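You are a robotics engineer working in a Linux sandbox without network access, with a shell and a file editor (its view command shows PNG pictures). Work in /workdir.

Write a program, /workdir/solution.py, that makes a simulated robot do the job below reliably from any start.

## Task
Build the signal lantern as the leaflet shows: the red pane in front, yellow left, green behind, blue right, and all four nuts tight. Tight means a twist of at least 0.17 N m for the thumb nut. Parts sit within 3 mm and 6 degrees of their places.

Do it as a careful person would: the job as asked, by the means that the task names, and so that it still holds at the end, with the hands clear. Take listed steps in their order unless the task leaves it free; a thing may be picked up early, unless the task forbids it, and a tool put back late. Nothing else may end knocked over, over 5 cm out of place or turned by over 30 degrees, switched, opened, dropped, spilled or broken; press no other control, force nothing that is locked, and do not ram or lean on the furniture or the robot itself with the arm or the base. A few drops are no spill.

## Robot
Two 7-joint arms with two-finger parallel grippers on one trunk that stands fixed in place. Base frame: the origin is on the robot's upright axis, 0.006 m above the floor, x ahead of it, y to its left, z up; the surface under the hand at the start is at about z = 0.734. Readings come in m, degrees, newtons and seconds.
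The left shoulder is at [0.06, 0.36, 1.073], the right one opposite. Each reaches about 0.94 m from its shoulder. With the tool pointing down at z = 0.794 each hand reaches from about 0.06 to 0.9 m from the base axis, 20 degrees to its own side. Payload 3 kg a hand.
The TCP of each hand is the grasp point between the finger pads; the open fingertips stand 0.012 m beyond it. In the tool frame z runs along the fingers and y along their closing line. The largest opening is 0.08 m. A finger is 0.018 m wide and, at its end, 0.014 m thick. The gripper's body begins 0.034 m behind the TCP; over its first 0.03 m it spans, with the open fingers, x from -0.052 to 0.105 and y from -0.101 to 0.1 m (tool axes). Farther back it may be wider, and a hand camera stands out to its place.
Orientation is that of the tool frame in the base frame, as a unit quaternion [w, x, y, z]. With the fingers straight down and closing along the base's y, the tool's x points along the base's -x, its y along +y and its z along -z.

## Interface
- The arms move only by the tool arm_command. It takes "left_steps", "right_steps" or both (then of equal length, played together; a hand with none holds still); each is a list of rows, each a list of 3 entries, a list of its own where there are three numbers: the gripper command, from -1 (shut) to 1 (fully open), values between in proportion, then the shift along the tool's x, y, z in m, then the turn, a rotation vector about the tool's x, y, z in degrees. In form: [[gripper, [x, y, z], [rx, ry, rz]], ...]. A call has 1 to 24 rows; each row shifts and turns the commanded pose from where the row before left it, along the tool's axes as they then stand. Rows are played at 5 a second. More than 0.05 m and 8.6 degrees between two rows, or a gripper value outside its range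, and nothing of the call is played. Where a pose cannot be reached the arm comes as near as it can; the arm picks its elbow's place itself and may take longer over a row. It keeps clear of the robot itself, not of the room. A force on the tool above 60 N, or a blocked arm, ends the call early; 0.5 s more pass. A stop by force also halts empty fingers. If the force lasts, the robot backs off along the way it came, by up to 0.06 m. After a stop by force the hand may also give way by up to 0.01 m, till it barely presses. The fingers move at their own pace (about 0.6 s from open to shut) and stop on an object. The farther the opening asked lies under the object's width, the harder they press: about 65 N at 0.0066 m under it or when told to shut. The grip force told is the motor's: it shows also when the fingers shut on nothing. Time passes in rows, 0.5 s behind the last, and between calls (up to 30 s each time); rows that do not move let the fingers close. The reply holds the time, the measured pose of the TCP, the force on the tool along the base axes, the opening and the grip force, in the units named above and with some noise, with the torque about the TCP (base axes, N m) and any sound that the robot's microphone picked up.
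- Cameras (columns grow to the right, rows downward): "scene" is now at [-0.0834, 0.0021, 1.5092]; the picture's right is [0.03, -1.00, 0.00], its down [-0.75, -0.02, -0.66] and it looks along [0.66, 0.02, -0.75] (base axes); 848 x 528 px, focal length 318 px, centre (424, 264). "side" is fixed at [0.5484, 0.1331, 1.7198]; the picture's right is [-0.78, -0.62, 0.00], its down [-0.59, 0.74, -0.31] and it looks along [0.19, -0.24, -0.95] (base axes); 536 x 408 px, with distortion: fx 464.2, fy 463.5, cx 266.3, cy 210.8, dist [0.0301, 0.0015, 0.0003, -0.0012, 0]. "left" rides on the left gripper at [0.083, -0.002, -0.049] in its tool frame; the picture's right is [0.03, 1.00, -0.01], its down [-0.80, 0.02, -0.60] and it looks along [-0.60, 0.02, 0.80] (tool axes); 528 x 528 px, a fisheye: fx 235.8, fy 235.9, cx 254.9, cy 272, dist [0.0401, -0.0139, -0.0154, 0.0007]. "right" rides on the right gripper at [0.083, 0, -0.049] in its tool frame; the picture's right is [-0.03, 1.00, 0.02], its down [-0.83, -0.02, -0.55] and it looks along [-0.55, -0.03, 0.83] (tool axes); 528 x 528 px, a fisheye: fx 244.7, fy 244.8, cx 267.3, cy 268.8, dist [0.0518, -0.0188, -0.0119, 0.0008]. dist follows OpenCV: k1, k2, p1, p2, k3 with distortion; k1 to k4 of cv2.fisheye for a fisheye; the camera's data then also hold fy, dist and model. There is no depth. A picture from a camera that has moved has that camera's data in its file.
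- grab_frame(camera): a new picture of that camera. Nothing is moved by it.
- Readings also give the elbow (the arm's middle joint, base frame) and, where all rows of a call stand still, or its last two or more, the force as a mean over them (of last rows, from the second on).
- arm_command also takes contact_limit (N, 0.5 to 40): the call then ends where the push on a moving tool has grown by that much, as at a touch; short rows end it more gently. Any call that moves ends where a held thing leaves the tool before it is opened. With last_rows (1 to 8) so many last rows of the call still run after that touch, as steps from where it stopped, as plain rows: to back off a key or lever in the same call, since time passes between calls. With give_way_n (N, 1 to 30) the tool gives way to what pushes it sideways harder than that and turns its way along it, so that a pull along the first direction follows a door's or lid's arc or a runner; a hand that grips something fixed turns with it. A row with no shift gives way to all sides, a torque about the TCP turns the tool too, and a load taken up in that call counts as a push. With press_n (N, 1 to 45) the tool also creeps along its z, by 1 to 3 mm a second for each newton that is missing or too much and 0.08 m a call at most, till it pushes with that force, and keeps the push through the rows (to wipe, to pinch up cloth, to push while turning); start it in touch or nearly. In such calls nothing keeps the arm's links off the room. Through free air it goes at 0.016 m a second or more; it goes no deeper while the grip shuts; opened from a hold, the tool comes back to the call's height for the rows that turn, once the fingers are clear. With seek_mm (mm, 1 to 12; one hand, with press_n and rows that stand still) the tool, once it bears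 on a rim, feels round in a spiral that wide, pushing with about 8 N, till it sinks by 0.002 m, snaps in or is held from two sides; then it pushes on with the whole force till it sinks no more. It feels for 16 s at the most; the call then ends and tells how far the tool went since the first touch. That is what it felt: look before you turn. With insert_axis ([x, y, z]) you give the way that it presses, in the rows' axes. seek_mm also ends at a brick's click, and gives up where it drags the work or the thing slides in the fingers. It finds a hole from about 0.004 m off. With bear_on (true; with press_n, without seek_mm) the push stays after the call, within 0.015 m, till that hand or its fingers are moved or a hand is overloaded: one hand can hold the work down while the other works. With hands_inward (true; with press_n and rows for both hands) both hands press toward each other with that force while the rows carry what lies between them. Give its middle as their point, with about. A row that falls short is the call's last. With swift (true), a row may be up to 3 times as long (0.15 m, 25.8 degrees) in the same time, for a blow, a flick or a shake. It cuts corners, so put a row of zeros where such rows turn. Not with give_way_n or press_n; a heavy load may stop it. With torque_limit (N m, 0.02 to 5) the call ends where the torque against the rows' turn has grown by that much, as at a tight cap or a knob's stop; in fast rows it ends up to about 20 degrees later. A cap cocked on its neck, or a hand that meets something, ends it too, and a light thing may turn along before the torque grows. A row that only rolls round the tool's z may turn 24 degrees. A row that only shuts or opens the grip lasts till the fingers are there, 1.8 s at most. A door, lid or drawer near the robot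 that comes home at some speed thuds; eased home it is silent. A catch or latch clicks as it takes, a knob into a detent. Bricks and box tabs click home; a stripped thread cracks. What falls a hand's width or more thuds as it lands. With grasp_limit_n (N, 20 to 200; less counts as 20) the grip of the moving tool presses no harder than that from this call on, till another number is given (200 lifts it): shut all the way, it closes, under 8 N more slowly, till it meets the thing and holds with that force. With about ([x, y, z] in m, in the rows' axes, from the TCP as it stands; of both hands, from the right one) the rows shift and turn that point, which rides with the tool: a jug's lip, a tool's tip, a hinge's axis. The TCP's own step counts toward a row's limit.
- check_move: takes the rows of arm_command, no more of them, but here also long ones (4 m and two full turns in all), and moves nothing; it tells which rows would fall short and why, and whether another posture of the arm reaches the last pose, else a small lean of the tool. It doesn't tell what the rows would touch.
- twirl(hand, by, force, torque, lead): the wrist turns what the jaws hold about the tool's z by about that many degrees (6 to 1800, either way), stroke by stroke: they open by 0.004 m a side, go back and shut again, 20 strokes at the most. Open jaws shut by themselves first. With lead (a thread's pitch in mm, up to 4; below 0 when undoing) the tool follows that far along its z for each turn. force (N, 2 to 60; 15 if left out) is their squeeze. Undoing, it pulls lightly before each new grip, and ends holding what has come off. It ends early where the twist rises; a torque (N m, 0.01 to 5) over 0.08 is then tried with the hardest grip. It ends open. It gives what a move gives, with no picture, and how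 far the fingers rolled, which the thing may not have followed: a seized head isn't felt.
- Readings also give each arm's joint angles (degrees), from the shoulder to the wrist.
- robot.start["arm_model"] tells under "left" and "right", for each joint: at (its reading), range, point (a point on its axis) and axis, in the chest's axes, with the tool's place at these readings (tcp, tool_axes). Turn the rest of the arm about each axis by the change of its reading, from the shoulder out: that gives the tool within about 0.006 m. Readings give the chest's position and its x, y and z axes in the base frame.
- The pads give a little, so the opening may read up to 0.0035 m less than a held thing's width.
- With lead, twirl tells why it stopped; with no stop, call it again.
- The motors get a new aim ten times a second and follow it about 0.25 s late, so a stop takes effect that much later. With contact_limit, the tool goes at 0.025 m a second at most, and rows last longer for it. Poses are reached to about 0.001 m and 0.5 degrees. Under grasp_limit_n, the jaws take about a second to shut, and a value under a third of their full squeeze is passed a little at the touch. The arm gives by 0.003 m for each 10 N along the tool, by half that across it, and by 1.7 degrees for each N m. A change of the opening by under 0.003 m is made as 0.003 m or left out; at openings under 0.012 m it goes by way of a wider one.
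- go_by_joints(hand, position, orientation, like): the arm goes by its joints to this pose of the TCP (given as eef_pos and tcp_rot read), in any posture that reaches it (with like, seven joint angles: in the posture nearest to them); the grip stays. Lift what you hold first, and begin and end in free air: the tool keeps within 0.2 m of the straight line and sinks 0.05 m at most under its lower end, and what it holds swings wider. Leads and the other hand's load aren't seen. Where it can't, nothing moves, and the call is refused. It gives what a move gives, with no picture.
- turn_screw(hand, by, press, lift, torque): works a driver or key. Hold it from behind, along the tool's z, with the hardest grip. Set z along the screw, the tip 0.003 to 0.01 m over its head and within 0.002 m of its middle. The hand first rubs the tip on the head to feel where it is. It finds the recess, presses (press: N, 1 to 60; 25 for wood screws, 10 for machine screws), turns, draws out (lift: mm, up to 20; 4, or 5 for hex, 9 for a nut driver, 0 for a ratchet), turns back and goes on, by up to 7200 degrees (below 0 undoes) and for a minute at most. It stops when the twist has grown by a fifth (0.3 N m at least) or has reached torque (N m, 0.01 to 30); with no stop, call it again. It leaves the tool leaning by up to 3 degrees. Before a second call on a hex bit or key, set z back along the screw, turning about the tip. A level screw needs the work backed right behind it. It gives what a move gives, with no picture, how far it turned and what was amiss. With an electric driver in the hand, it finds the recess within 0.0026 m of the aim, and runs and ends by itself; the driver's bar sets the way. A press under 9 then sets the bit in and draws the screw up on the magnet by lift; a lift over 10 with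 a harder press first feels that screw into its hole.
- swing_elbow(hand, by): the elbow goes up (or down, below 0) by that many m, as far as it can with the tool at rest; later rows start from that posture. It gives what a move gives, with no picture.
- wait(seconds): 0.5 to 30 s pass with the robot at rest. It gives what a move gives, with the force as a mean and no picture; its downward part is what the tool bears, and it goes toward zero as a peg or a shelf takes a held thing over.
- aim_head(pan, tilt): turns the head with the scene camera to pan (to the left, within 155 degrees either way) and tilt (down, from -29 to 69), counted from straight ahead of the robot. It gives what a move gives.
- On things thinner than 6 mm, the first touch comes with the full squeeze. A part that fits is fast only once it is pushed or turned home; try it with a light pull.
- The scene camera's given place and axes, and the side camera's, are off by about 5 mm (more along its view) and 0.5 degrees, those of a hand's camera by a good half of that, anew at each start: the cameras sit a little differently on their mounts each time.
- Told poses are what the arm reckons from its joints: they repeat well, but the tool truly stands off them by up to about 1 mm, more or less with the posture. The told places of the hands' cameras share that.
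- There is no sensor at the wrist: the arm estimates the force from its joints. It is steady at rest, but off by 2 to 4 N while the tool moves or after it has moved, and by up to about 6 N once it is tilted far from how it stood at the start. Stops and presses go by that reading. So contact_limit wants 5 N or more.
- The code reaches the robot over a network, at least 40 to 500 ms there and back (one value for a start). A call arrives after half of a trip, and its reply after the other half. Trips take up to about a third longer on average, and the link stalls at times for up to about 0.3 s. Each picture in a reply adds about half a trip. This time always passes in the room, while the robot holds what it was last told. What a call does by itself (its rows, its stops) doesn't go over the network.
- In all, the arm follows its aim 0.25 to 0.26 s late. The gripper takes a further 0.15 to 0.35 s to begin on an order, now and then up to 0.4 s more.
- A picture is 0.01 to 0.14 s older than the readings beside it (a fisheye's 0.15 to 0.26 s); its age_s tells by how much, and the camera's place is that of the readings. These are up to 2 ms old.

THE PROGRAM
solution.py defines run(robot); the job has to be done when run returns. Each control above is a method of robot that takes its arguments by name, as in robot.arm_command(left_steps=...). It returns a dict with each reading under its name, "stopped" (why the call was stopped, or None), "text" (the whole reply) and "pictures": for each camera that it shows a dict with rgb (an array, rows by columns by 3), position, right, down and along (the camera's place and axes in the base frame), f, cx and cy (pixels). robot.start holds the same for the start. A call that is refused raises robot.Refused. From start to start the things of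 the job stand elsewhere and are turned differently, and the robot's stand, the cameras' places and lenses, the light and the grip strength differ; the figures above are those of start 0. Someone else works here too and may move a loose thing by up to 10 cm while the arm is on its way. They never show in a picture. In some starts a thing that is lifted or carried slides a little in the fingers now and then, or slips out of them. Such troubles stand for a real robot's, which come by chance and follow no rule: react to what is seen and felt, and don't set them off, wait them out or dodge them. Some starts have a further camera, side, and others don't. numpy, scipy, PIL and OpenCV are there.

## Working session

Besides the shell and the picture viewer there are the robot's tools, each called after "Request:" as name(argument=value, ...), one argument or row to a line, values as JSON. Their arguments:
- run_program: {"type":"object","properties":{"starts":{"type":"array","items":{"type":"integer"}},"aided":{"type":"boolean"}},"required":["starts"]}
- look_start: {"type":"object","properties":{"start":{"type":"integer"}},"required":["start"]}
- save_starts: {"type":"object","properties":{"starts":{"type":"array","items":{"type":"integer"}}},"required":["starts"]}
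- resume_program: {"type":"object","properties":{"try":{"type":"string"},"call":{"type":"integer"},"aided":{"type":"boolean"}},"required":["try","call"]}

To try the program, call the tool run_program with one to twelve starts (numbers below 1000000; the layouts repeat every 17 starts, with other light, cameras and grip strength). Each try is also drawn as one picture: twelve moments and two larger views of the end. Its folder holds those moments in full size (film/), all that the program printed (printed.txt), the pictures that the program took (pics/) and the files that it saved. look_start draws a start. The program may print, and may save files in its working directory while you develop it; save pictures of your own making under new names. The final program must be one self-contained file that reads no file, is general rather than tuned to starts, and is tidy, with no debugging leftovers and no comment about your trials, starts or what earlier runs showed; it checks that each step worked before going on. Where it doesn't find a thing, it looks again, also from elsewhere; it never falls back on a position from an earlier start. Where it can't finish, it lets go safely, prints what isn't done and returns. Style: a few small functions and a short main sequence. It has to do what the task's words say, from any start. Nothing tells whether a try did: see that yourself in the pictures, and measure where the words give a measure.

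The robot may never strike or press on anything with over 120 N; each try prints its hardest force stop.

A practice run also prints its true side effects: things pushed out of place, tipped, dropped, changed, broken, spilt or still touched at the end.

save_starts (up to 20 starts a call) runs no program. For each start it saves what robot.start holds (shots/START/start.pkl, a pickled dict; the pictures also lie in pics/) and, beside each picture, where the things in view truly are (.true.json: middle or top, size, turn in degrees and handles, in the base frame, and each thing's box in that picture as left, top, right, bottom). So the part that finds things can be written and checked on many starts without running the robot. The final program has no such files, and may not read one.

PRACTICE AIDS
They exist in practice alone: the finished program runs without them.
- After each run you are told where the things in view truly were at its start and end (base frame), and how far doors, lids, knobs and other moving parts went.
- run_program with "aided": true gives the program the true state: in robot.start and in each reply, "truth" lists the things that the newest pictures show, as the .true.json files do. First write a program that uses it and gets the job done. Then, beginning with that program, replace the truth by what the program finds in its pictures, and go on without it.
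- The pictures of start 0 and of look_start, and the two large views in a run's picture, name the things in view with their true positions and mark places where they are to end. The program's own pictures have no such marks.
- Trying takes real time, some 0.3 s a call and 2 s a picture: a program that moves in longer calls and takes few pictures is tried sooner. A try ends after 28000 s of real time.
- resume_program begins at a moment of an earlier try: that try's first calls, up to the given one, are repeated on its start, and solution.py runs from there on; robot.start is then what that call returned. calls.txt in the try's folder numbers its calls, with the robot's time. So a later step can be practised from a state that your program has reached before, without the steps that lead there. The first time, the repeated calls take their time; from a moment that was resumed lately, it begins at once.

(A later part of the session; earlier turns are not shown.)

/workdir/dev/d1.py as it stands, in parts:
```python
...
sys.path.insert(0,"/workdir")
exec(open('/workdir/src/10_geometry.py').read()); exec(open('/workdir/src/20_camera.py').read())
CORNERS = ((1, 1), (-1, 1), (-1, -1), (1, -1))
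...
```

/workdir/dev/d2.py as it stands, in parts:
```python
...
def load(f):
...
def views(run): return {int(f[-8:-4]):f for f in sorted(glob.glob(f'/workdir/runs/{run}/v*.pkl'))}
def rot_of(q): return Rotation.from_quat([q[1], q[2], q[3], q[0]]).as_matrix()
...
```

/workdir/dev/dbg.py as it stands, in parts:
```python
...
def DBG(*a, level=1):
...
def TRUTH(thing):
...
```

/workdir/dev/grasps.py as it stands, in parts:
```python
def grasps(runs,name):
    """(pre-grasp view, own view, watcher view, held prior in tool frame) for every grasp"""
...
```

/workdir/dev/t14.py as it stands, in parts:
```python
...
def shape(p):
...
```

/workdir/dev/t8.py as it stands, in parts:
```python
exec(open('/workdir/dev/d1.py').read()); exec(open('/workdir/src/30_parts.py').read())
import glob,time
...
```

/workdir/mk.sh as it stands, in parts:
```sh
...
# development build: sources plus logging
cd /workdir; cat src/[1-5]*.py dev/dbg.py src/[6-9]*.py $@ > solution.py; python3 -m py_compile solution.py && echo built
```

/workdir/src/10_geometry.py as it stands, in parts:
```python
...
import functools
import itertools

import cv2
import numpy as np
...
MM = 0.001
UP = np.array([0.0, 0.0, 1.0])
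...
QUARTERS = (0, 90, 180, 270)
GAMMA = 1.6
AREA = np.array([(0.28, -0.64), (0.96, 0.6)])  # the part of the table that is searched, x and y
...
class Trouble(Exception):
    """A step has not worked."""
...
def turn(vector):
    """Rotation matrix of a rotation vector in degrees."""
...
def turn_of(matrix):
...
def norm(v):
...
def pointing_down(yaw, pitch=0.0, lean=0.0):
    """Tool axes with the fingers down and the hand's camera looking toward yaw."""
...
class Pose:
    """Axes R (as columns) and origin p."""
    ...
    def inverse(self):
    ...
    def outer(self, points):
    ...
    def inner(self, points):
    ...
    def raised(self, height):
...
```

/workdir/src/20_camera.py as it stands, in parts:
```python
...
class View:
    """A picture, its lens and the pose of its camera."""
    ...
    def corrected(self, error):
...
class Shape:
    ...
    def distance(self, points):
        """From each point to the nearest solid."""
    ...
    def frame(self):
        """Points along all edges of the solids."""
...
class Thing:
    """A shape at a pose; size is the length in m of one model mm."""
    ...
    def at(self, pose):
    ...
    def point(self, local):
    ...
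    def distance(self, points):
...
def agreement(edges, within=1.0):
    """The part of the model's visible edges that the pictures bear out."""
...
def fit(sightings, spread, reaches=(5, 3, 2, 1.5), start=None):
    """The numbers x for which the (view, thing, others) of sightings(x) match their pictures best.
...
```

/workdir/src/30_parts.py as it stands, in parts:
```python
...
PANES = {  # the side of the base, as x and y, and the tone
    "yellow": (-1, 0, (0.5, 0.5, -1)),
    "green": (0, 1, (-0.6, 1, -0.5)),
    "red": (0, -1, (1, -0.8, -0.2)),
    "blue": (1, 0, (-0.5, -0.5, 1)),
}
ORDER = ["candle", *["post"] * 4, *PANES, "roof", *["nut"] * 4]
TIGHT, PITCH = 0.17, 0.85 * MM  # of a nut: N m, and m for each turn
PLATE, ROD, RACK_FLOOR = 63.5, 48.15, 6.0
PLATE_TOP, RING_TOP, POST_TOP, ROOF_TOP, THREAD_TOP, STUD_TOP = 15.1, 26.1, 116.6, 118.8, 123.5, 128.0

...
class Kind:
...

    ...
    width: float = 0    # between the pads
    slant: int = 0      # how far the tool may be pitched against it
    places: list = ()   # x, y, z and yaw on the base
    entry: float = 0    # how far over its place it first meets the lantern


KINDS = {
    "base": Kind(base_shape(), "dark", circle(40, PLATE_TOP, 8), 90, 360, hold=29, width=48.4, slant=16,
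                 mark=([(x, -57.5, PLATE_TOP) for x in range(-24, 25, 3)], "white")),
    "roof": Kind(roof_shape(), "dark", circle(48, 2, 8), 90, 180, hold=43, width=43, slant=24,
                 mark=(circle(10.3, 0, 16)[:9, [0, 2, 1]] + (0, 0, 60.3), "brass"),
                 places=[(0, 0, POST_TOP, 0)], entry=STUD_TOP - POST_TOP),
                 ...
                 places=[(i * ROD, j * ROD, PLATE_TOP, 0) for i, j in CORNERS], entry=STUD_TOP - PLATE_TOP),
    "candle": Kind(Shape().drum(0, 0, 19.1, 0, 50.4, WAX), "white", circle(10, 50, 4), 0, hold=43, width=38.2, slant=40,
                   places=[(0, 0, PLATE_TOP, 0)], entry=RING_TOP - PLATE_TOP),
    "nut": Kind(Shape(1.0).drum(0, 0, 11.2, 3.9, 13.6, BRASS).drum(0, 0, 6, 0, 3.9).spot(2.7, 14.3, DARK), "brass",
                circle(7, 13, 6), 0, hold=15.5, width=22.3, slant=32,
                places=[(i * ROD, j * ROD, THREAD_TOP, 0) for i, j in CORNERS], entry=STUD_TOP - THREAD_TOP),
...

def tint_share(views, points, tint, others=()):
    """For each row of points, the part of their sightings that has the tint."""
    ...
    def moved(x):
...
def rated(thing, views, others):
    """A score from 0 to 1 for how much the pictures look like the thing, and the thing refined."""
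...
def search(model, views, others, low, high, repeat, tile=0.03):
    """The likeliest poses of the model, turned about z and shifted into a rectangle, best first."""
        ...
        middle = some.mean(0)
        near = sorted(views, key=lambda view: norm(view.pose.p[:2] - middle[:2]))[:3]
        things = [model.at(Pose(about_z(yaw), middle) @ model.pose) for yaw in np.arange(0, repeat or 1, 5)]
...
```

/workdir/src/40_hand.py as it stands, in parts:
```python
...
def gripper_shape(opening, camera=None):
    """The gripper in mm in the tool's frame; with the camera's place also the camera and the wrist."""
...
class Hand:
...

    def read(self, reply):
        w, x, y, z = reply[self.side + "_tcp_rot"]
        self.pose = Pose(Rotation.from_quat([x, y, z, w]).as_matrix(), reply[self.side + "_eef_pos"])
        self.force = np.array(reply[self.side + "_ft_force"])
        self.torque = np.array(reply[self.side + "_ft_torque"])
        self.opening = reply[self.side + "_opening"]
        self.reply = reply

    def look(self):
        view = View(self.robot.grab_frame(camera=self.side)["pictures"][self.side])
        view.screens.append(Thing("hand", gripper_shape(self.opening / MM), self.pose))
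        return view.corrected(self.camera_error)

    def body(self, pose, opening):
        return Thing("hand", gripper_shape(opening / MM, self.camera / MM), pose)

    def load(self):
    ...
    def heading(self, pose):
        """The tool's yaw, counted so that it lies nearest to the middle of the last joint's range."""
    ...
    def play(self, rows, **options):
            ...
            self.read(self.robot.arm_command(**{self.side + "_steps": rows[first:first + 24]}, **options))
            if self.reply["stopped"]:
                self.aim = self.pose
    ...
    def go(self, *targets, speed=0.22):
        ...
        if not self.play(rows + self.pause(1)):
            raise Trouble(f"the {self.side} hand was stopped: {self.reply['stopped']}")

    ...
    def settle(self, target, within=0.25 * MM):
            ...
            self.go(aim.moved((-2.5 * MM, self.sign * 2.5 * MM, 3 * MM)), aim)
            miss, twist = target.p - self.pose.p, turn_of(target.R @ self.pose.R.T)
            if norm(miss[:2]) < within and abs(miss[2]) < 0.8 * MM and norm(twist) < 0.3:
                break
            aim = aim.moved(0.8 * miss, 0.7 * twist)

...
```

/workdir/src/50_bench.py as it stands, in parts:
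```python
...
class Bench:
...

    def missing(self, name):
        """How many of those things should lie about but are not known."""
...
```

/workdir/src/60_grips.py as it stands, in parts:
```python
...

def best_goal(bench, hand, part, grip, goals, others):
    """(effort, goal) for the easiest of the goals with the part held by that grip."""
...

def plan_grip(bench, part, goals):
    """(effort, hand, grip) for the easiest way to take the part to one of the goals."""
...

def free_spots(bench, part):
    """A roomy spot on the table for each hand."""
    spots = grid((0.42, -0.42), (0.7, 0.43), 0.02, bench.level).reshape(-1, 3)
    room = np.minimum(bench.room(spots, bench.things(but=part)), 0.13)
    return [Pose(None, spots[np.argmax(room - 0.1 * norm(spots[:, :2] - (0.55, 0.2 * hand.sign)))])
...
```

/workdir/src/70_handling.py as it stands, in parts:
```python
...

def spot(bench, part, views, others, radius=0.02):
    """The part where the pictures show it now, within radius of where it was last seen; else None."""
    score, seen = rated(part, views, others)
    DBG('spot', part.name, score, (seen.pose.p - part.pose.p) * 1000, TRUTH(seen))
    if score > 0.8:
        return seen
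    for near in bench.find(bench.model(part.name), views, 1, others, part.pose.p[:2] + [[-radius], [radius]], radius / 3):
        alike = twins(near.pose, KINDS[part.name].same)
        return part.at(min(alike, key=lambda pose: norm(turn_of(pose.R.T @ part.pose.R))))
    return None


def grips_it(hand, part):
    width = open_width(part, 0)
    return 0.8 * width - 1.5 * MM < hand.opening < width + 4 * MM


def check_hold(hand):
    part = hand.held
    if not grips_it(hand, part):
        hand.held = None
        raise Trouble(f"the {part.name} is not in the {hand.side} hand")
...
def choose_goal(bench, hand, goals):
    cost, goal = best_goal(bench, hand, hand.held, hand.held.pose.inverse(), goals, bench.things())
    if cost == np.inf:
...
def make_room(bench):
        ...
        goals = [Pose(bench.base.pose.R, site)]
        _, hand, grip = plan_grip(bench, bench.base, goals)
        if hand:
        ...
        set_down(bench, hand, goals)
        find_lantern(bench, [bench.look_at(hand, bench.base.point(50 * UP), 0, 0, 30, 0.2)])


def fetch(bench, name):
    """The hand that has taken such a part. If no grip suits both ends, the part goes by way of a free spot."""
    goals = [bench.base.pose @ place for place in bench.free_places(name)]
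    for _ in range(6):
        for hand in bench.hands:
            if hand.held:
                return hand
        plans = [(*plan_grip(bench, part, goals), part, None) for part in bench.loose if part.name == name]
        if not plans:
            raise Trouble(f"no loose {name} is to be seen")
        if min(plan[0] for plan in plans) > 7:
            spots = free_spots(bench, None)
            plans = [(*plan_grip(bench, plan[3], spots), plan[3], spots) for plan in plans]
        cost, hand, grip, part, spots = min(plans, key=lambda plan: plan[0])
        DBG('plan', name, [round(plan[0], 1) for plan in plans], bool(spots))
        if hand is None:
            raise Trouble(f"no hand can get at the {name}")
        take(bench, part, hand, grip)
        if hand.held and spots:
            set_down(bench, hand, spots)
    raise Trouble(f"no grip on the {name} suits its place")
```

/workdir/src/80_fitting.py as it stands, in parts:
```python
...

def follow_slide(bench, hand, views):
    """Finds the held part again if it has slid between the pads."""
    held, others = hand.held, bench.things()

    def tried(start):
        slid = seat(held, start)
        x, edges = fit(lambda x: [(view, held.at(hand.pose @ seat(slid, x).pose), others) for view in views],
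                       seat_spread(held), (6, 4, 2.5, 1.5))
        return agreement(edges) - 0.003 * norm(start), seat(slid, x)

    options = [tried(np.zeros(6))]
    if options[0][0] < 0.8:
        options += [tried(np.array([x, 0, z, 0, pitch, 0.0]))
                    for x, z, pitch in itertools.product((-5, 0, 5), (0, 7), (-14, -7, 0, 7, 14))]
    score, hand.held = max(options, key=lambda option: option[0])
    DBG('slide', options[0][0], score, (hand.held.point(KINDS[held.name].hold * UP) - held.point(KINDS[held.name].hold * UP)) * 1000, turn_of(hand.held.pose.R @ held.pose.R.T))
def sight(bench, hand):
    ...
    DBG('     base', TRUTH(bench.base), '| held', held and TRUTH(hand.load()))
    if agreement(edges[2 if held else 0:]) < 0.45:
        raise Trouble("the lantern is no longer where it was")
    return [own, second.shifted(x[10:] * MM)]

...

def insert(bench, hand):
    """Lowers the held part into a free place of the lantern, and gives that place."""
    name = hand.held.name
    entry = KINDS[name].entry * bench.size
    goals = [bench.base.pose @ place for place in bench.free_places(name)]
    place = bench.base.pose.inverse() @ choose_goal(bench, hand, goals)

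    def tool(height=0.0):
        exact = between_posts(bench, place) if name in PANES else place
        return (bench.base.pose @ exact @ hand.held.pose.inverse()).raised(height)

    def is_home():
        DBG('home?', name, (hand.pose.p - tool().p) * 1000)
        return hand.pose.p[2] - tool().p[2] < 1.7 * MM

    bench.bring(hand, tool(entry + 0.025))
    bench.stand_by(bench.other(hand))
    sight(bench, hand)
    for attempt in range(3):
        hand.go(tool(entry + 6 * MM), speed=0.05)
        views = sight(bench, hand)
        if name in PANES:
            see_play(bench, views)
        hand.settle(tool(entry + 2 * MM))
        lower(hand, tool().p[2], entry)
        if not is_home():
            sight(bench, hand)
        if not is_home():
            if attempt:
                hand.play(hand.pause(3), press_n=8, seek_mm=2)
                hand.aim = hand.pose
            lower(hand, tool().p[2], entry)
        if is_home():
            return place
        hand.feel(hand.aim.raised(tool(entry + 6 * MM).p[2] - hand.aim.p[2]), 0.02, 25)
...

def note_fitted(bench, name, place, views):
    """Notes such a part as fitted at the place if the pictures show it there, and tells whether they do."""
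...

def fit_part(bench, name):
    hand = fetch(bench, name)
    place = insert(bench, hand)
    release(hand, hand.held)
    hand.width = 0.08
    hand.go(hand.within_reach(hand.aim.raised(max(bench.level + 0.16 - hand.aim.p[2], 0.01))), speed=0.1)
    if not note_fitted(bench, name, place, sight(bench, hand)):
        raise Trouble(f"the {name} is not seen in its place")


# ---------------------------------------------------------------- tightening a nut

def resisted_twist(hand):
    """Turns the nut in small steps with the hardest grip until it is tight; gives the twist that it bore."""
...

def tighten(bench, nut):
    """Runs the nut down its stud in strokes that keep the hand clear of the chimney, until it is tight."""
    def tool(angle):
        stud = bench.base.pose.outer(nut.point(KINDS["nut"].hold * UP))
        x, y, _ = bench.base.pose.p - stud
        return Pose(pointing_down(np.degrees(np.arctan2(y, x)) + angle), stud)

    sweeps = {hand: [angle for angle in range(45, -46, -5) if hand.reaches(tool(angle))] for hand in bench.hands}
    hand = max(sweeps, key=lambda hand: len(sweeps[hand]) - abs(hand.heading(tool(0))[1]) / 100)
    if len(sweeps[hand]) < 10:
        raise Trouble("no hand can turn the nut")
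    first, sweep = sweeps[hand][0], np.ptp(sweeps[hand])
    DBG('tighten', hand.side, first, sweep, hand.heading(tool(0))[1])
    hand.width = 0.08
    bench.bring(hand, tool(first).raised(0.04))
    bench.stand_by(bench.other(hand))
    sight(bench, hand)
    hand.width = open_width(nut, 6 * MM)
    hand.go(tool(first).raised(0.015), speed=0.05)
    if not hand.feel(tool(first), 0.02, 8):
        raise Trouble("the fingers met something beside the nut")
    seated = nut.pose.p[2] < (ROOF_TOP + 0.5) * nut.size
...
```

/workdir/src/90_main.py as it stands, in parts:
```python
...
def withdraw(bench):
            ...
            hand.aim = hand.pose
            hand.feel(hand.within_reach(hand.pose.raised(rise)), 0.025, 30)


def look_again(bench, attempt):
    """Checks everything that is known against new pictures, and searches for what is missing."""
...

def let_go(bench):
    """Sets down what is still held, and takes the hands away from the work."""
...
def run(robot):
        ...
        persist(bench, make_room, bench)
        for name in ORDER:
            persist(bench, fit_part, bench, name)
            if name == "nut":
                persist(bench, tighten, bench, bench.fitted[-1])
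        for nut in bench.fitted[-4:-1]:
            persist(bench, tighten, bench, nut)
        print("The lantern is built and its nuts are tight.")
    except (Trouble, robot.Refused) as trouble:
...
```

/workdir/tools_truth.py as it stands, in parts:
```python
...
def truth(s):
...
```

```bash
cd /workdir && cat > dev/t17.py <<'EOF'
exec(open('/workdir/dev/d2.py').read()); exec(open('/workdir/dev/grasps.py').read())
D=[]
for run in ['016_start0','016_start1','016_start5','016_start13']:
    C={'left':[],'right':[]}
    for k,f in views(run).items():
        r=pickle.load(open(f,'rb')); C[r['side']].append((k,Pose(*r['tool']).inner(r['pic']['position'])*1000))
    for s,c in C.items():
        m=np.median([x for _,x in c],0); D+=[(round(float(norm(x-m)),2),run,k) for k,x in c]
D.sort(reverse=True); print(D[:8],np.percentile([d[0] for d in D],[50,90,97]))
import types
for name in ('candle','post','red','roof','nut'):
    g=grasps(['016_start5'],name)[0]; own=g['own']
    b=types.SimpleNamespace(things=lambda:[t for t in own.things if t is not own.held]); h=types.SimpleNamespace(held=seat(g['seen'].at(g['prior']),np.array([0,0,0,0,25,0.])),pose=own.tool)
    t=time.time(); follow_slide(b,h,[own,g['w']]); print(name,time.time()-t)
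EOF
python3 dev/t17.py; awk 'NR>=343 && NR<=373' runs/016_start0/calls.txt | awk '{printf "%s:%s ",$1,$2}'; echo; ls -la --time-style=full-iso runs/016_start0/v03[4-7]*.pkl | awk '{printf "%s %s; ", substr($7,1,8),substr($9,length($9)-7,4)}'
```

```text
[(2.54, '016_start0', 976), (1.15, '016_start5', 65), (0.98, '016_start13', 588), (0.97, '016_start1', 773), (0.96, '016_start1', 745), (0.96, '016_start1', 715), (0.96, '016_start1', 148), (0.96, '016_start1', 131)] [0.34 0.58 0.74]
slide 0.226 0.848 [-1.43 -0.1   0.47] [ -0.1  -23.09  -0.16]
candle 0.8454141616821289
slide 0.325 0.87 [-0.91 -0.12  1.17] [ -0.12 -25.1    0.1 ]
post 1.7485392093658447
slide 0.298 0.866 [-0.4   0.21 -0.07] [ -0.06 -25.1    0.01]
red 0.9870879650115967
slide 0.21 0.724 [ 0.91  0.22 -0.19] [ -0.15 -25.46   0.03]
roof 1.3499152660369873
slide 0.416 0.862 [0.95 0.28 0.31] [ -0.05 -24.03  -0.  ]
nut 0.7963738441467285
343:687.0 344:693.2 345:693.5 346:695.8 347:697.2 348:698.7 349:700.1 350:701.7 351:703.7 352:705.8 353:707.3 354:709.4 355:713.1 356:713.5 357:714.1 358:716.4 359:716.7 360:717.2 361:719.6 362:721.1 363:723.5 364:724.6 365:727.2 366:728.7 367:730.8 368:732.2 369:733.5 370:733.9 371:734.6 372:767.6 373:768.0 
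21:32:34 0342; 21:32:35 0343; 21:32:40 0345; 21:32:53 0356; 21:32:54 0357; 21:32:57 0359; 21:32:59 0360; 21:33:16 0370; 21:33:17 0371; 21:38:55 0373; 
```

```bash
cd /workdir && python3 - <<'EOF'
exec(open('/workdir/dev/d2.py').read())
for s in (0,13):
    st=pickle.load(open(f'shots/{s}/start.pkl','rb')); M={}
    for side in ('left','right'):
        M[side]=Pose(rot_of(st[side+'_tcp_rot']),st[side+'_eef_pos']).inverse()@View(st['pictures'][side]).told
    print({k:v for k,v in st['pictures']['left'].items() if k in('position','right','age_s')})
    rows=[]; last={}
    for k,f in views(f'016_start{s}').items():
        r=pickle.load(open(f,'rb')); p=dict(r['pic']); p['rgb']=np.zeros((4,4,3)); T=View(p).told@M[r['side']].inverse(); t=Pose(*r['tool'])
        same=r['side'] in last and np.allclose(last[r['side']][0].p,t.p,atol=2e-4)
        rows.append([k,same,*((T.p-t.p)*1000),*turn_of(T.R@t.R.T)]); 
        last[r['side']]=(t,T)
    R=np.array(rows); print(R[:14] if s==13 else R[14:26]); print('std moved',R[R[:,1]==0,2:].std(0),'mean',R[R[:,1]==0,2:].mean(0))
EOF
```

```text
{'position': array([0.52, 0.25, 1.06]), 'right': array([-0.03,  1.  ,  0.01]), 'age_s': 0.2}
[[ 49.     0.     0.19   0.02  -0.25   0.09   0.05  -0.01]
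 [ 62.     0.     0.05  -0.22  -0.34   0.11   0.19   0.01]
 [ 63.     0.    -0.11   0.35   0.19  -0.01   0.14  -0.06]
 [ 65.     0.     0.45  -0.01  -0.35   0.25   0.05   0.01]
 [ 66.     1.    -0.11   0.35   0.18  -0.01   0.14  -0.06]
 [ 81.     0.     0.05  -0.23  -0.17   0.21   0.18   0.06]
 [ 82.     1.    -0.21   0.35   0.28  -0.01   0.14  -0.06]
 [ 85.     0.    -0.17   0.12   0.27  -0.1    0.09   0.02]
 [ 96.     0.    -0.34   0.14   0.16  -0.05   0.08   0.04]
 [ 97.     0.     0.44  -0.16  -0.08   0.12   0.07  -0.02]
 [ 99.     0.    -0.37   0.11   0.5   -0.08   0.08   0.02]
 [100.     1.     0.45  -0.26  -0.08   0.12   0.07  -0.03]]
std moved [0.28 0.19 0.38 0.09 0.09 0.06] mean [-0.09  0.1  -0.04  0.04  0.11 -0.  ]
{'position': array([0.58, 0.13, 1.05]), 'right': array([0.01, 1.  , 0.03]), 'age_s': 0.228}
[[ 3.    0.    0.08 -0.06 -0.12  0.01 -0.01  0.02]
 [ 5.    0.    0.19 -0.48 -0.    0.02 -0.02 -0.  ]
 [ 8.    0.    0.14 -0.18 -0.21  0.04 -0.05  0.1 ]
 [10.    0.    0.39  0.08 -0.35 -0.1   0.02  0.05]
 [12.    0.   -0.17 -0.33 -0.23 -0.    0.14 -0.04]
 [14.    0.    0.18  0.07  0.32  0.1  -0.    0.13]
 [16.    0.   -0.05  0.11  0.17  0.11 -0.03  0.04]
 [18.    0.   -0.45  0.4   0.34  0.22 -0.01  0.12]
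 [21.    0.    0.07  0.04 -0.15  0.09  0.01 -0.13]
 [23.    0.   -0.78 -0.4   0.21 -0.03  0.15  0.  ]
 [25.    0.   -0.21  0.43 -0.06  0.14  0.2  -0.04]
 [27.    0.   -0.33  0.41  0.04  0.15  0.14 -0.04]
 [30.    0.    0.02  0.33 -0.11  0.13 -0.12  0.02]
 [46.    0.    0.08  0.    0.07  0.03  0.03  0.05]]
std moved [0.31 0.3  0.22 0.07 0.09 0.08] mean [-0.13  0.04  0.02  0.08  0.04  0.01]
```

```bash
cd /workdir && python3 - <<'EOF'
exec(open('/workdir/dev/d2.py').read())
for s in (0,1,5,13):
    st=pickle.load(open(f'shots/{s}/start.pkl','rb')); M={}
    for side in ('left','right'):
        M[side]=Pose(rot_of(st[side+'_tcp_rot']),st[side+'_eef_pos']).inverse()@View(st['pictures'][side]).told
    A=[];B=[];C=[]; last={}
    for k,f in views(f'016_start{s}').items():
        r=pickle.load(open(f,'rb')); p=dict(r['pic']); p['rgb']=np.zeros((4,4,3)); T=View(p).told@M[r['side']].inverse(); t=Pose(*r['tool'])
        same=r['side'] in last and np.allclose(last[r['side']][0].p,t.p,atol=2e-4)
        aim=Pose(*r['hands'][r['side']=='right']['aim']); d=lambda a,b:np.r_[(a.p-b.p)*1000,turn_of(a.R@b.R.T)]
        if same: C.append(d(T,last[r['side']][1]))
        elif 1e-6<norm(aim.p-t.p)<.002: A.append(d(t,aim)); B.append(d(T,aim))
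        last[r['side']]=(t,T)
    rms=lambda X:np.sqrt((np.array(X)**2).mean(0))
    print(s,'reply-aim',rms(A),'pic-aim',rms(B),'pic-reply',rms(np.subtract(A,B)),'later',rms(C))
EOF
for s in 0 1 5 13; do sed -n 62,66p runs/016_start$s/calls.txt | tr '\n' ';'; echo; done
```

```text
0 reply-aim [0.58 0.66 0.62 0.2  0.21 0.18] pic-aim [0.65 0.63 0.65 0.22 0.25 0.17] pic-reply [0.27 0.22 0.33 0.1  0.14 0.06] later [0.07 0.09 0.03 0.   0.   0.01]
1 reply-aim [0.6  0.58 0.73 0.15 0.18 0.23] pic-aim [0.66 0.6  0.75 0.19 0.19 0.23] pic-reply [0.28 0.26 0.18 0.11 0.08 0.05] later [0.12 0.12 0.09 0.   0.01 0.01]
5 reply-aim [0.67 0.54 0.55 0.14 0.15 0.17] pic-aim [0.67 0.5  0.63 0.13 0.16 0.18] pic-reply [0.22 0.27 0.35 0.07 0.07 0.08] later [0.06 0.11 0.05 0.   0.   0.01]
13 reply-aim [0.59 0.65 0.6  0.19 0.15 0.24] pic-aim [0.68 0.7  0.63 0.19 0.17 0.24] pic-reply [0.34 0.3  0.22 0.11 0.1  0.08] later [0.07 0.12 0.04 0.   0.   0.01]
62 174.8 s grab_frame;63 175.4 s grab_frame;64 177.5 s arm_command;65 177.8 s grab_frame;66 178.3 s grab_frame;
62 153.6 s grab_frame;63 155.9 s arm_command;64 157.1 s arm_command;65 158.3 s arm_command;66 159.6 s arm_command;
62 160.4 s arm_command;63 164.1 s arm_command;64 167.9 s arm_command;65 168.0 s grab_frame;66 168.3 s grab_frame;
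62 163.6 s grab_frame;63 165.1 s arm_command;64 166.3 s arm_command;65 167.4 s arm_command;66 168.7 s arm_command;
```

```bash
cd /workdir && cat > dev/t18.py <<'EOF'
exec(open('/workdir/dev/d2.py').read())
for s in (0,1,5,13):
    st=pickle.load(open(f'shots/{s}/start.pkl','rb')); M={}
    for side in ('left','right'):
        M[side]=Pose(rot_of(st[side+'_tcp_rot']),st[side+'_eef_pos']).inverse()@View(st['pictures'][side]).told
    F=views(f'016_start{s}'); ks=sorted(F); n=load(F[ks[12]]); V=[load(F[k]) for k in ks[:12]]
    for mode in (0,.5,1):
        W=[]
        for v in V:
            w=copy.copy(v); T=v.tool@M[v.rec['side']]
            w.told=Pose(turn(mode*turn_of(T.R@v.told.R.T))@v.told.R,v.told.p+mode*(T.p-v.told.p)); W.append(w)
        def S(x):
            base=Thing('base',n.base.shape,n.base.pose.moved(x[:3]*MM,x[3]*UP),n.base.size*(1+x[4]))
            E={sd:Pose(*n.rec['hands'][i]['error'])@Pose(turn(x[k+3:k+6]),x[k:k+3]*MM) for i,(sd,k) in enumerate((('left',5),('right',11)))}
            return [(w.corrected(E[w.rec['side']]),base,()) for w in W]
        x,e=fit(S,[8,8,15,5,.05]+[2,2,3,.3,.3,.3]*2,(3,2,1.5,1.5))
        m=[np.average(np.minimum(np.abs(k.offset),1.5),weights=k.weight+1e-9) for k in e if len(k.offset)]
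        print(s,mode,np.array(m),round(np.mean(m),3),(S(x)[0][1].pose.p*1000),round(S(x)[0][1].size*127000,2))
    b=[t for t in truth(s) if 'base' in t['name']][0]; print('   truth',b['centre'],b['foot_top_z'],b['size'])
EOF
python3 dev/t18.py
```

```text
0 0 [0.36 0.38 0.37 0.42 0.29 0.28 0.33 0.41 0.26 0.22 0.31 0.31] 0.328 [714.76 -34.51 735.07] 123.23
0 0.5 [0.33 0.35 0.37 0.42 0.29 0.27 0.34 0.35 0.27 0.22 0.25 0.28] 0.313 [714.92 -34.64 735.21] 123.07
0 1 [0.32 0.32 0.38 0.44 0.32 0.3  0.41 0.33 0.27 0.23 0.25 0.26] 0.319 [715.08 -34.75 735.44] 122.88
   truth [0.715, -0.035, 0.796] [0.734, 0.858] [0.123, 0.123, 0.124]
1 0 [0.35 0.36 0.28 0.24 0.39 0.28 0.25 0.6  0.56 0.27 0.27 0.36] 0.352 [649.36 -43.39 744.69] 123.48
1 0.5 [0.36 0.41 0.24 0.24 0.38 0.24 0.24 0.43 0.48 0.31 0.27 0.34] 0.327 [649.45 -43.39 744.82] 123.52
1 1 [0.36 0.48 0.23 0.24 0.39 0.23 0.25 0.35 0.35 0.4  0.25 0.29] 0.319 [649.52 -43.32 744.99] 123.49
   truth [0.65, -0.043, 0.807] [0.745, 0.869] [0.124, 0.124, 0.125]
5 0 [0.27 0.26 0.21 0.3  0.22 0.44 0.45 0.34 0.29 0.34 0.26] 0.305 [ 521.05 -169.18  739.26] 125.9
5 0.5 [0.24 0.23 0.2  0.29 0.23 0.35 0.55 0.35 0.27 0.3  0.27] 0.299 [ 520.98 -169.13  739.45] 125.96
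5 1 [0.23 0.21 0.2  0.28 0.24 0.33 0.68 0.35 0.31 0.31 0.29] 0.313 [ 520.91 -169.1   739.61] 126.01
   truth [0.521, -0.169, 0.802] [0.739, 0.866] [0.126, 0.126, 0.127]
13 0 [0.42 0.49 0.41 0.33 0.43 0.29 0.28 0.3  0.59 0.39 0.93 0.38] 0.437 [ 771.64 -117.67  739.44] 135.04
13 0.5 [0.38 0.49 0.42 0.34 0.38 0.27 0.28 0.28 0.63 0.35 0.8  0.34] 0.413 [ 771.9  -117.85  740.05] 134.87
13 1 [0.34 0.54 0.44 0.36 0.35 0.27 0.28 0.27 0.64 0.34 0.58 0.35] 0.396 [ 772.18 -118.03  740.63] 134.78
   truth [0.773, -0.118, 0.806] [0.737, 0.874] [0.136, 0.136, 0.137]
```

```bash
cd /workdir && cat > dev/ed.py <<'EOF'
import re
def sub(f,a,b):
    f='/workdir/'+f; s=open(f).read(); assert s.count(a)==1,(f,a,s.count(a)); open(f,'w').write(s.replace(a,b))
def func(f,name,new):
    """replace a top-level function (or delete it if new is empty)"""
    f='/workdir/'+f; s=open(f).read()
    m=re.search(r'^def %s\(.*?(?=^def |^class |^# ---|^@|\Z)'%name,s,re.S|re.M); assert m,name
    open(f,'w').write(s[:m.start()]+(new.strip('\n')+'\n\n\n' if new else '')+s[m.end():])
def meth(f,name,new):
    f='/workdir/'+f; s=open(f).read()
    m=re.search(r'^    def %s\(.*?\n(?=\n    def |\n    @|\n\n|\n?\Z)'%name,s,re.S|re.M); assert m,name
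    open(f,'w').write(s[:m.start()]+(new.strip('\n')+'\n' if new else '')+s[m.end()+(0 if new else 1):])
EOF
python3 - <<'EOF'
exec(open('/workdir/dev/ed.py').read())
sub('src/30_parts.py','15.1, 26.1, 116.6, 118.8, 123.5, 128.0','15.1, 26.1, 116.6, 118.8, 124.0, 128.0')
sub('src/30_parts.py','    entry: float = 0    # how far over its place it first meets the lantern','    entry: float = 0    # how far over its place it first meets the lantern\n    push: float = 7     # newtons with which it is lowered into its place')
sub('src/30_parts.py','how far the tool may be pitched against it','how far the tool may be pitched against it for fitting')
sub('src/30_parts.py','entry=RING_TOP - PLATE_TOP)','entry=RING_TOP - PLATE_TOP, push=18)')
sub('src/30_parts.py','width=22.3, slant=32','width=22.3, slant=8')
sub('src/30_parts.py','width=38.2, slant=40','width=38.2, slant=24')
meth('src/40_hand.py','look','''
    def look(self):
        if not self.rested:
            self.read(self.robot.wait(seconds=0.5), rested=True)
        view = View(self.robot.grab_frame(camera=self.side)["pictures"][self.side])
        view.screens.append(Thing("hand", gripper_shape(self.opening / MM), self.pose))
        return view.corrected(self.camera_error)
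''')
sub('src/40_hand.py','def read(self, reply):','def read(self, reply, rested=False):')
sub('src/40_hand.py','        self.reply = reply\n','        self.stopped, self.rested = reply.get("stopped"), rested\n')
sub('src/40_hand.py','if self.reply["stopped"]:','if self.stopped:')
sub('src/40_hand.py',"{self.reply['stopped']}","{self.stopped}")
sub('src/40_hand.py','''        self.force = np.array(reply[self.side + "_ft_force"])
        self.torque = np.array(reply[self.side + "_ft_torque"])
''','''        self.twist = reply[self.side + "_ft_torque"][2]
''')
sub('src/40_hand.py','miss, twist = target.p - self.pose.p, turn_of(target.R @ self.pose.R.T)','miss, skew = target.p - self.pose.p, turn_of(target.R @ self.pose.R.T)')
sub('src/40_hand.py','norm(twist) < 0.3','norm(skew) < 0.3')
sub('src/40_hand.py','0.7 * twist','0.7 * skew')

func('src/60_grips.py','grips','''
def grips(part, slant):
    """(cost, tool pose in the part's frame) for the ways to hold the part, the plainest first."""
    kind = KINDS[part.name]
    yaws = range(0, kind.same, kind.repeat) if kind.same else (0,)
    leans = (0, -3, 3, -6, 6) if part.name in PANES else (0,)
    options = [(abs(pitch) / 10 + abs(lean) / 2, Pose(pointing_down(yaw, pitch, lean), kind.hold * part.size * UP))
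               for yaw, pitch, lean in itertools.product(yaws, range(-slant, slant + 1, 8), leans)]
    return sorted(options, key=FIRST)
''')
func('src/60_grips.py','effort','''
def strain(hand, tool, rise):
    """How awkward that pose of the tool is for the arm; infinite if it cannot get there from rise above."""
    if not hand.reaches(tool) or not hand.reaches(tool.raised(rise)):
        return np.inf
    return (hand.heading(tool)[1] / 120) ** 2 + max(0, 0.03 - hand.spare(tool)) / 0.015


def crowding(bench, body, others):
    """How close the gripper comes to the other things; infinite if it is blocked."""
    if body.point(body.shape.frame)[:, 2].min() < bench.level:
        return np.inf
    gap = body.gap([thing for thing in others if thing.distance(body.pose.p[None])[0] < 0.17])
    return max(0, 0.012 - gap) / 0.003 if gap > 2 * MM else np.inf
''')
func('src/60_grips.py','best_goal','''
def easiest(bench, hand, part, grip, poses, room, rise):
    """(effort, pose) for that pose of the part, or twin of it, in which it is held most easily by the grip."""
    options = [(strain(hand, twin @ grip, rise), twin) for pose in poses for twin in twins(pose, KINDS[part.name].same)]
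    body, others = hand.body(Pose(), open_width(part, room)), bench.things(but=part)
    best = (np.inf, None)
    for cost, pose in sorted(options, key=FIRST):
        if cost < best[0]:
            best = min(best, (cost + crowding(bench, body.at(pose @ grip), others), pose), key=FIRST)
    return best


def easiest_goal(bench, hand, part, grip, goals):
    return easiest(bench, hand, part, grip, goals, 4 * MM, (KINDS[part.name].entry + 25) * part.size)
''')
func('src/60_grips.py','plan_grip','''
def plan_grip(bench, part, goals, slant):
    """(effort, hand, tool pose in the part's frame) for the easiest way to take the part to one of the goals."""
    best = (np.inf, None, None)
    for (cost, grip), hand in itertools.product(grips(part, slant), bench.hands):
        if cost < best[0] - 0.3:
            taking, twin = easiest(bench, hand, part, grip, [part.pose], 8 * MM, 0.03)
            if cost + taking < best[0] - 0.3:
                placing, _ = easiest_goal(bench, hand, part, grip, goals)
                best = min(best, (cost + taking + placing, hand, part.pose.inverse() @ twin @ grip), key=FIRST)
    return best
''')
sub('src/10_geometry.py','GAMMA = 1.6','FIRST = operator.itemgetter(0)\nGAMMA = 1.6')
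sub('src/10_geometry.py','import itertools\n','import itertools\nimport operator\n')
sub('src/60_grips.py','def free_spots(bench, part):','def free_spots(bench):')
sub('src/60_grips.py','bench.room(spots, bench.things(but=part)), 0.13','bench.room(spots, bench.things()), 0.13')

func('src/70_handling.py','spot','''
def spot(bench, part, views, others, radius=0.02):
    """The part where the pictures show it now, within radius of where it was last seen; else None."""
    score, seen = rated(part, views, others)
    DBG('spot', part.name, score, (seen.pose.p - part.pose.p) * 1000, TRUTH(seen))
    if score > 0.8:
        return seen
    model = part.at(Pose(part.pose.R, part.pose.p * UP))
    for near in bench.find(model, views, 1, others, part.pose.p[:2] + [[-radius], [radius]], radius / 3):
        alike = twins(near.pose, KINDS[part.name].same)
        return part.at(min(alike, key=lambda pose: norm(turn_of(pose.R.T @ part.pose.R))))
    return None


def find_lantern(bench, views):
    """Finds the lantern again by its roof or, while that is not on, by its base."""
    top = next((part for part in bench.lantern() if part.name == "roof"), bench.base)
    seen = spot(bench, top, views, bench.loose, 0.12)
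    if seen:
        bench.base = bench.base.at(seen.pose @ top.pose.inverse() @ bench.base.pose)
''')
sub('src/70_handling.py','best_goal(bench, hand, hand.held, hand.held.pose.inverse(), goals, bench.things())','easiest_goal(bench, hand, hand.held, hand.held.pose.inverse(), goals)')
sub('src/70_handling.py','plan_grip(bench, bench.base, goals)','plan_grip(bench, bench.base, goals, KINDS["base"].slant)')
func('src/70_handling.py','fetch','''
def fetch(bench, name):
    """The hand that has taken such a part. If no grip suits both ends, the part goes by way of a free spot."""
    def best_plan(goals, slant):
        plans = [(*plan_grip(bench, part, goals, slant), part) for part in bench.loose if part.name == name]
        DBG('plan', name, [round(plan[0], 1) for plan in plans], slant)
        return min(plans, key=FIRST, default=(np.inf, None, None, None))

    for _ in range(6):
        for hand in bench.hands:
            if hand.held:
                return hand
        direct = plan = best_plan(bench.goals(name), KINDS[name].slant)
        if direct[0] > 6:
            cost, *rest = best_plan(free_spots(bench), 48)
            plan = min(direct, (cost + 3, *rest), key=FIRST)
        _, hand, grip, part = plan
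        if hand is None:
            raise Trouble(f"no {name} is to be seen that a hand can get at")
        take(bench, part, hand, grip)
        if hand.held and plan is not direct:
            set_down(bench, hand, free_spots(bench))
    raise Trouble(f"no grip on the {name} suits its place")
''')
sub('src/50_bench.py','''    def missing(self, name):''','''    def goals(self, name):
        return [self.base.pose @ place for place in self.free_places(name)]

    def missing(self, name):''')

func('src/80_fitting.py','follow_slide','''
def follow_slide(bench, hand, views):
    """Finds the held part again, which may have slid or swung between the pads."""
    held, others = hand.held, bench.things()

    def tried(start):
        slid = seat(held, start)
        x, edges = fit(lambda x: [(view, held.at(hand.pose @ seat(slid, x).pose), others) for view in views],
                       seat_spread(held), (6, 4, 2.5, 1.5))
        return agreement(edges) - 0.07 * any(start), seat(slid, x)

    options = [tried((x, 0, z, 0, pitch, 0)) for x in (0, -5, 5) for z in (0, 7) for pitch in (0, -7, 7, -14, 14)]
    score, hand.held = max(options, key=FIRST)
    DBG('slide', options[0][0], score, (hand.held.point(KINDS[held.name].hold * UP) - held.point(KINDS[held.name].hold * UP)) * 1000, turn_of(hand.held.pose.R @ held.pose.R.T))
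''')
sub('src/80_fitting.py','''    if agreement(edges[2 if held else 0:]) < 0.45:
''','''    if agreement(edges[2 if held else 0:]) < 0.45:
        bench.base = base
''')
func('src/80_fitting.py','lower','''
def lower(hand, home):
    """Lowers the hand by touch toward the height home: slowly where its part enters and where it lands."""
    kind = KINDS[hand.held.name]
    entered = max(kind.entry * hand.held.size - 5 * MM, 3 * MM)
    for height, speed, extra in ((entered, 0.005, 0), (3 * MM, 0.02, 3), (-kind.push * 0.6 * MM, 0.005, 0)):
        drop = hand.aim.p[2] - home - height
        if drop > 0.1 * MM and not hand.feel(hand.aim.raised(-drop), speed, kind.push + extra):
            break
    check_hold(hand)
''')
func('src/80_fitting.py','insert','''
def insert(bench, hand):
    """Lowers the held part into a free place of the lantern, and gives that place."""
    name = hand.held.name
    entry = KINDS[name].entry * bench.size
    place = bench.base.pose.inverse() @ choose_goal(bench, hand, bench.goals(name))

    def tool(height=0.0):
        exact = between_posts(bench, place) if name in PANES else place
        return (bench.base.pose @ exact @ hand.held.pose.inverse()).raised(height)

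    def is_home(attempt):
        DBG('home?', name, (hand.pose.p - tool().p) * 1000)
        return -3 * MM < hand.pose.p[2] - tool().p[2] < (1.5 + 0.2 * attempt) * MM

    bench.bring(hand, tool(entry + 0.025))
    bench.stand_by(bench.other(hand))
    sight(bench, hand)
    for attempt, (x, y) in enumerate([(0, 0), (0, 0), (MM, 0), (-MM, 0), (0, MM), (0, -MM)]):
        hand.go(tool(entry + 6 * MM), speed=0.05)
        views = sight(bench, hand)
        if name in PANES:
            see_play(bench, views)
        hand.settle(tool(entry + 2 * MM) @ Pose(None, (x, y, 0)))
        lower(hand, tool().p[2])
        if not is_home(attempt):
            sight(bench, hand)
        if not is_home(attempt):
            lower(hand, tool().p[2])
        if is_home(attempt):
            return place
        hand.feel(hand.aim.raised(tool(entry + 6 * MM).p[2] - hand.aim.p[2]), 0.02, 40)
    raise Trouble(f"the {name} does not go into its place")
''')
func('src/80_fitting.py','note_fitted','''
def is_fitted(bench, part, views):
    """Whether the pictures show the part, which is posed in the base's frame."""
    others = [other.at(bench.base.pose @ other.pose) for other in bench.fitted if other is not part]
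    score, seen = rated(part.at(bench.base.pose @ part.pose), views, [bench.base, *others, *bench.loose])
    DBG('fitted?', part.name, score, (seen.pose.p - bench.base.pose.outer(part.pose.p)) * 1000, [0], TRUTH(seen))
    return score > 0.4
''')
func('src/80_fitting.py','fit_part','''
def fit_part(bench, name):
    hand = fetch(bench, name)
    place = insert(bench, hand)
    bench.fitted.append(hand.held.at(place))
    release(hand, hand.held)
    hand.width = 0.08
    hand.go(hand.within_reach(hand.aim.raised(max(bench.level + 0.16 - hand.aim.p[2], 0.01))), speed=0.1)
    views = sight(bench, hand)
    if not is_fitted(bench, bench.fitted[-1], views):
        raise Trouble(f"the {name} is not seen in its place")
    see_play(bench, views)
''')
func('src/80_fitting.py','resisted_twist','''
def nut_grip(bench, nut, angle):
    """The tool's pose on a fitted nut, turned by angle from where its back is toward the chimney."""
    stud = bench.base.pose.outer(nut.point(KINDS["nut"].hold * UP))
    x, y, _ = bench.base.pose.p - stud
    return Pose(pointing_down(np.degrees(np.arctan2(y, x)) + angle), stud)


def reach_nut(bench, nut):
    """Sets the open jaws of a hand round the nut. Gives the hand, and the angles between which it can turn."""
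    angles = {hand: [angle for angle in range(54, -55, -6) if hand.reaches(nut_grip(bench, nut, angle))]
              for hand in bench.hands}
    hand = max(angles, key=lambda hand: len(angles[hand]) - abs(hand.heading(nut_grip(bench, nut, 0))[1]) / 200)
    if len(angles[hand]) < 10:
        raise Trouble("no hand can turn the nut")
    first, last = angles[hand][0], angles[hand][-1]
    DBG('tighten', hand.side, first, last, hand.heading(nut_grip(bench, nut, 0))[1])
    hand.width = 0.08
    bench.bring(hand, nut_grip(bench, nut, first).raised(0.04))
    bench.stand_by(bench.other(hand))
    sight(bench, hand)
    hand.width = open_width(nut, 6 * MM)
    hand.go(nut_grip(bench, nut, first).raised(0.015), speed=0.05)
    if not hand.feel(nut_grip(bench, nut, first), 0.02, 8):
        raise Trouble("the fingers met something beside the nut")
    hand.settle(nut_grip(bench, nut, first), 0.4 * MM)
    return hand, first, last


def regrip(hand, nut, tool):
    """Lets go of the nut, turns back to the pose of the tool and grips it again."""
    hand.width = open_width(nut, 6 * MM)
    rows = hand.pause(1) + hand.rolls(turn_of(hand.aim.R.T @ tool.R)[2], 23) + hand.rows_to(tool, 0.02) + hand.pause(1)
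    hand.width = 0
    if not hand.play(rows + hand.pause(2), grasp_limit_n=40) or not grips_it(hand, nut):
        raise Trouble("the nut is not on its stud")


def nip_up(hand, sweep, zero):
    """Turns the nut in small steps with the hardest grip, and tells whether it has become tight.

    A single reading of the twist is uncertain, so the mean of several has to lie well over what is asked.
    """
    hand.jaws(0, grasp_limit_n=200)
    twists = [0.0] * 10
    while sweep > 0:
        step = 2 if np.mean(twists[-2:]) > 0.1 else 4
        hand.play(hand.rolls(step, step))
        twists.append(hand.twist - zero)
        sweep -= step
        if np.mean(twists[-4:]) > 2 * TIGHT or np.mean(twists[-10:]) > 1.6 * TIGHT:
            DBG('twists', zero, twists[10:])
            return True
    DBG('twists', zero, twists[10:])
    return False
''')
func('src/80_fitting.py','tighten','''
def tighten(bench, nut):
    """Runs the nut down its stud stroke by stroke, and nips it up where it begins to resist."""
    hand, first, last = reach_nut(bench, nut)
    sweep, seated = first - last, ROOF_TOP * nut.size
    idle = [hand.twist]  # what the arm reads while nothing resists
    for turned in range(0, 4000, sweep):
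        regrip(hand, nut, nut_grip(bench, nut, first))
        pace = 22 if nut.pose.p[2] > seated + 1.5 * MM else 12
        if hand.play(hand.rows_to(hand.aim.raised(-0.7 * MM), 0.02) + hand.rolls(sweep, pace), torque_limit=0.3):
            idle.append(hand.twist)
            nut.pose = nut.pose.raised(max(-PITCH * sweep / 360, seated - nut.pose.p[2]))
        if hand.stopped or turned > 2700:
            regrip(hand, nut, nut_grip(bench, nut, first))
            if nip_up(hand, min(sweep, 72), np.median(idle)):
                DBG('tight', turned)
                release(hand, nut)
                hand.jaws(0.08)
                return find_lantern(bench, [bench.look(hand), bench.look(bench.other(hand))])
    raise Trouble("the nut does not get tight")
''')
func('src/90_main.py','find_lantern','')
func('src/90_main.py','look_again','''
def review_lantern(bench):
    """Checks whether the last part is really in its place, and whether the next has dropped into its own."""
    views = [bench.look_at(hand, bench.base.point(80 * UP), -hand.sign * yaw, 0, 35, 0.25)
             for hand in bench.hands[::-1] for yaw in (30, 120)]
    find_lantern(bench, views)
    if bench.fitted and not is_fitted(bench, bench.fitted[-1], views):
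        bench.fitted.pop()
    for name in ORDER[len(bench.fitted):][:1]:
        parts = [bench.model(name).at(place) for place in bench.free_places(name)]
        bench.fitted += [part for part in parts if bench.missing(name) > 0 and is_fitted(bench, part, views)][:1]


def look_again(bench, attempt):
    """Checks all that is known against new pictures, and searches for what is missing."""
    withdraw(bench)
    if bench.rim is not None:
        views = [view for hand in bench.hands for view in bench.overview(hand, attempt)]
        review_lantern(bench)
        seen = [rated(thing, nearest(views, thing.pose.p), bench.things(but=thing)) for thing in bench.loose]
        DBG('again', [(thing.name, round(float(score), 2)) for score, thing in seen].__repr__())
        bench.loose = [thing for score, thing in seen if score > 0.65]
        bench.note_parts(views)
''')
sub('src/90_main.py','''            hand.feel(hand.within_reach(hand.pose.raised(rise)), 0.025, 30)
''','''            hand.feel(hand.within_reach(hand.pose.raised(rise)), 0.025, 30)
        hand.width = 0 if hand.held else 0.08
''')
sub('src/30_parts.py','near = sorted(views, key=lambda view: norm(view.pose.p[:2] - middle[:2]))[:3]','near = nearest(views, middle)')
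sub('src/30_parts.py','def tint_share(','''def nearest(views, point):
    return sorted(views, key=lambda view: norm(view.pose.p[:2] - point[:2]))[:3]


def tint_share(''')
sub('src/90_main.py','free_spots(bench, None)','free_spots(bench)')
sub('src/90_main.py','def let_go(','''def build_up_to(bench, count):
    """Sees to it that the first count parts of the leaflet are fitted, and a nut among them is tight."""
    while len(bench.fitted) < count:
        fit_part(bench, ORDER[len(bench.fitted)])
    if ORDER[count - 1] == "nut":
        tighten(bench, bench.fitted[count - 1])


def let_go(''')
sub('src/90_main.py','''        for name in ORDER:
            persist(bench, fit_part, bench, name)
            if name == "nut":
                persist(bench, tighten, bench, bench.fitted[-1])
        for nut in bench.fitted[-4:-1]:
            persist(bench, tighten, bench, nut)
''','''        for count in range(1, len(ORDER) + 1):
            persist(bench, build_up_to, bench, count)
''')
sub('dev/dbg.py',"            else:\n                side =","            elif name != 'wait':\n                side =")
EOF
./mk.sh
```

```text
built
```

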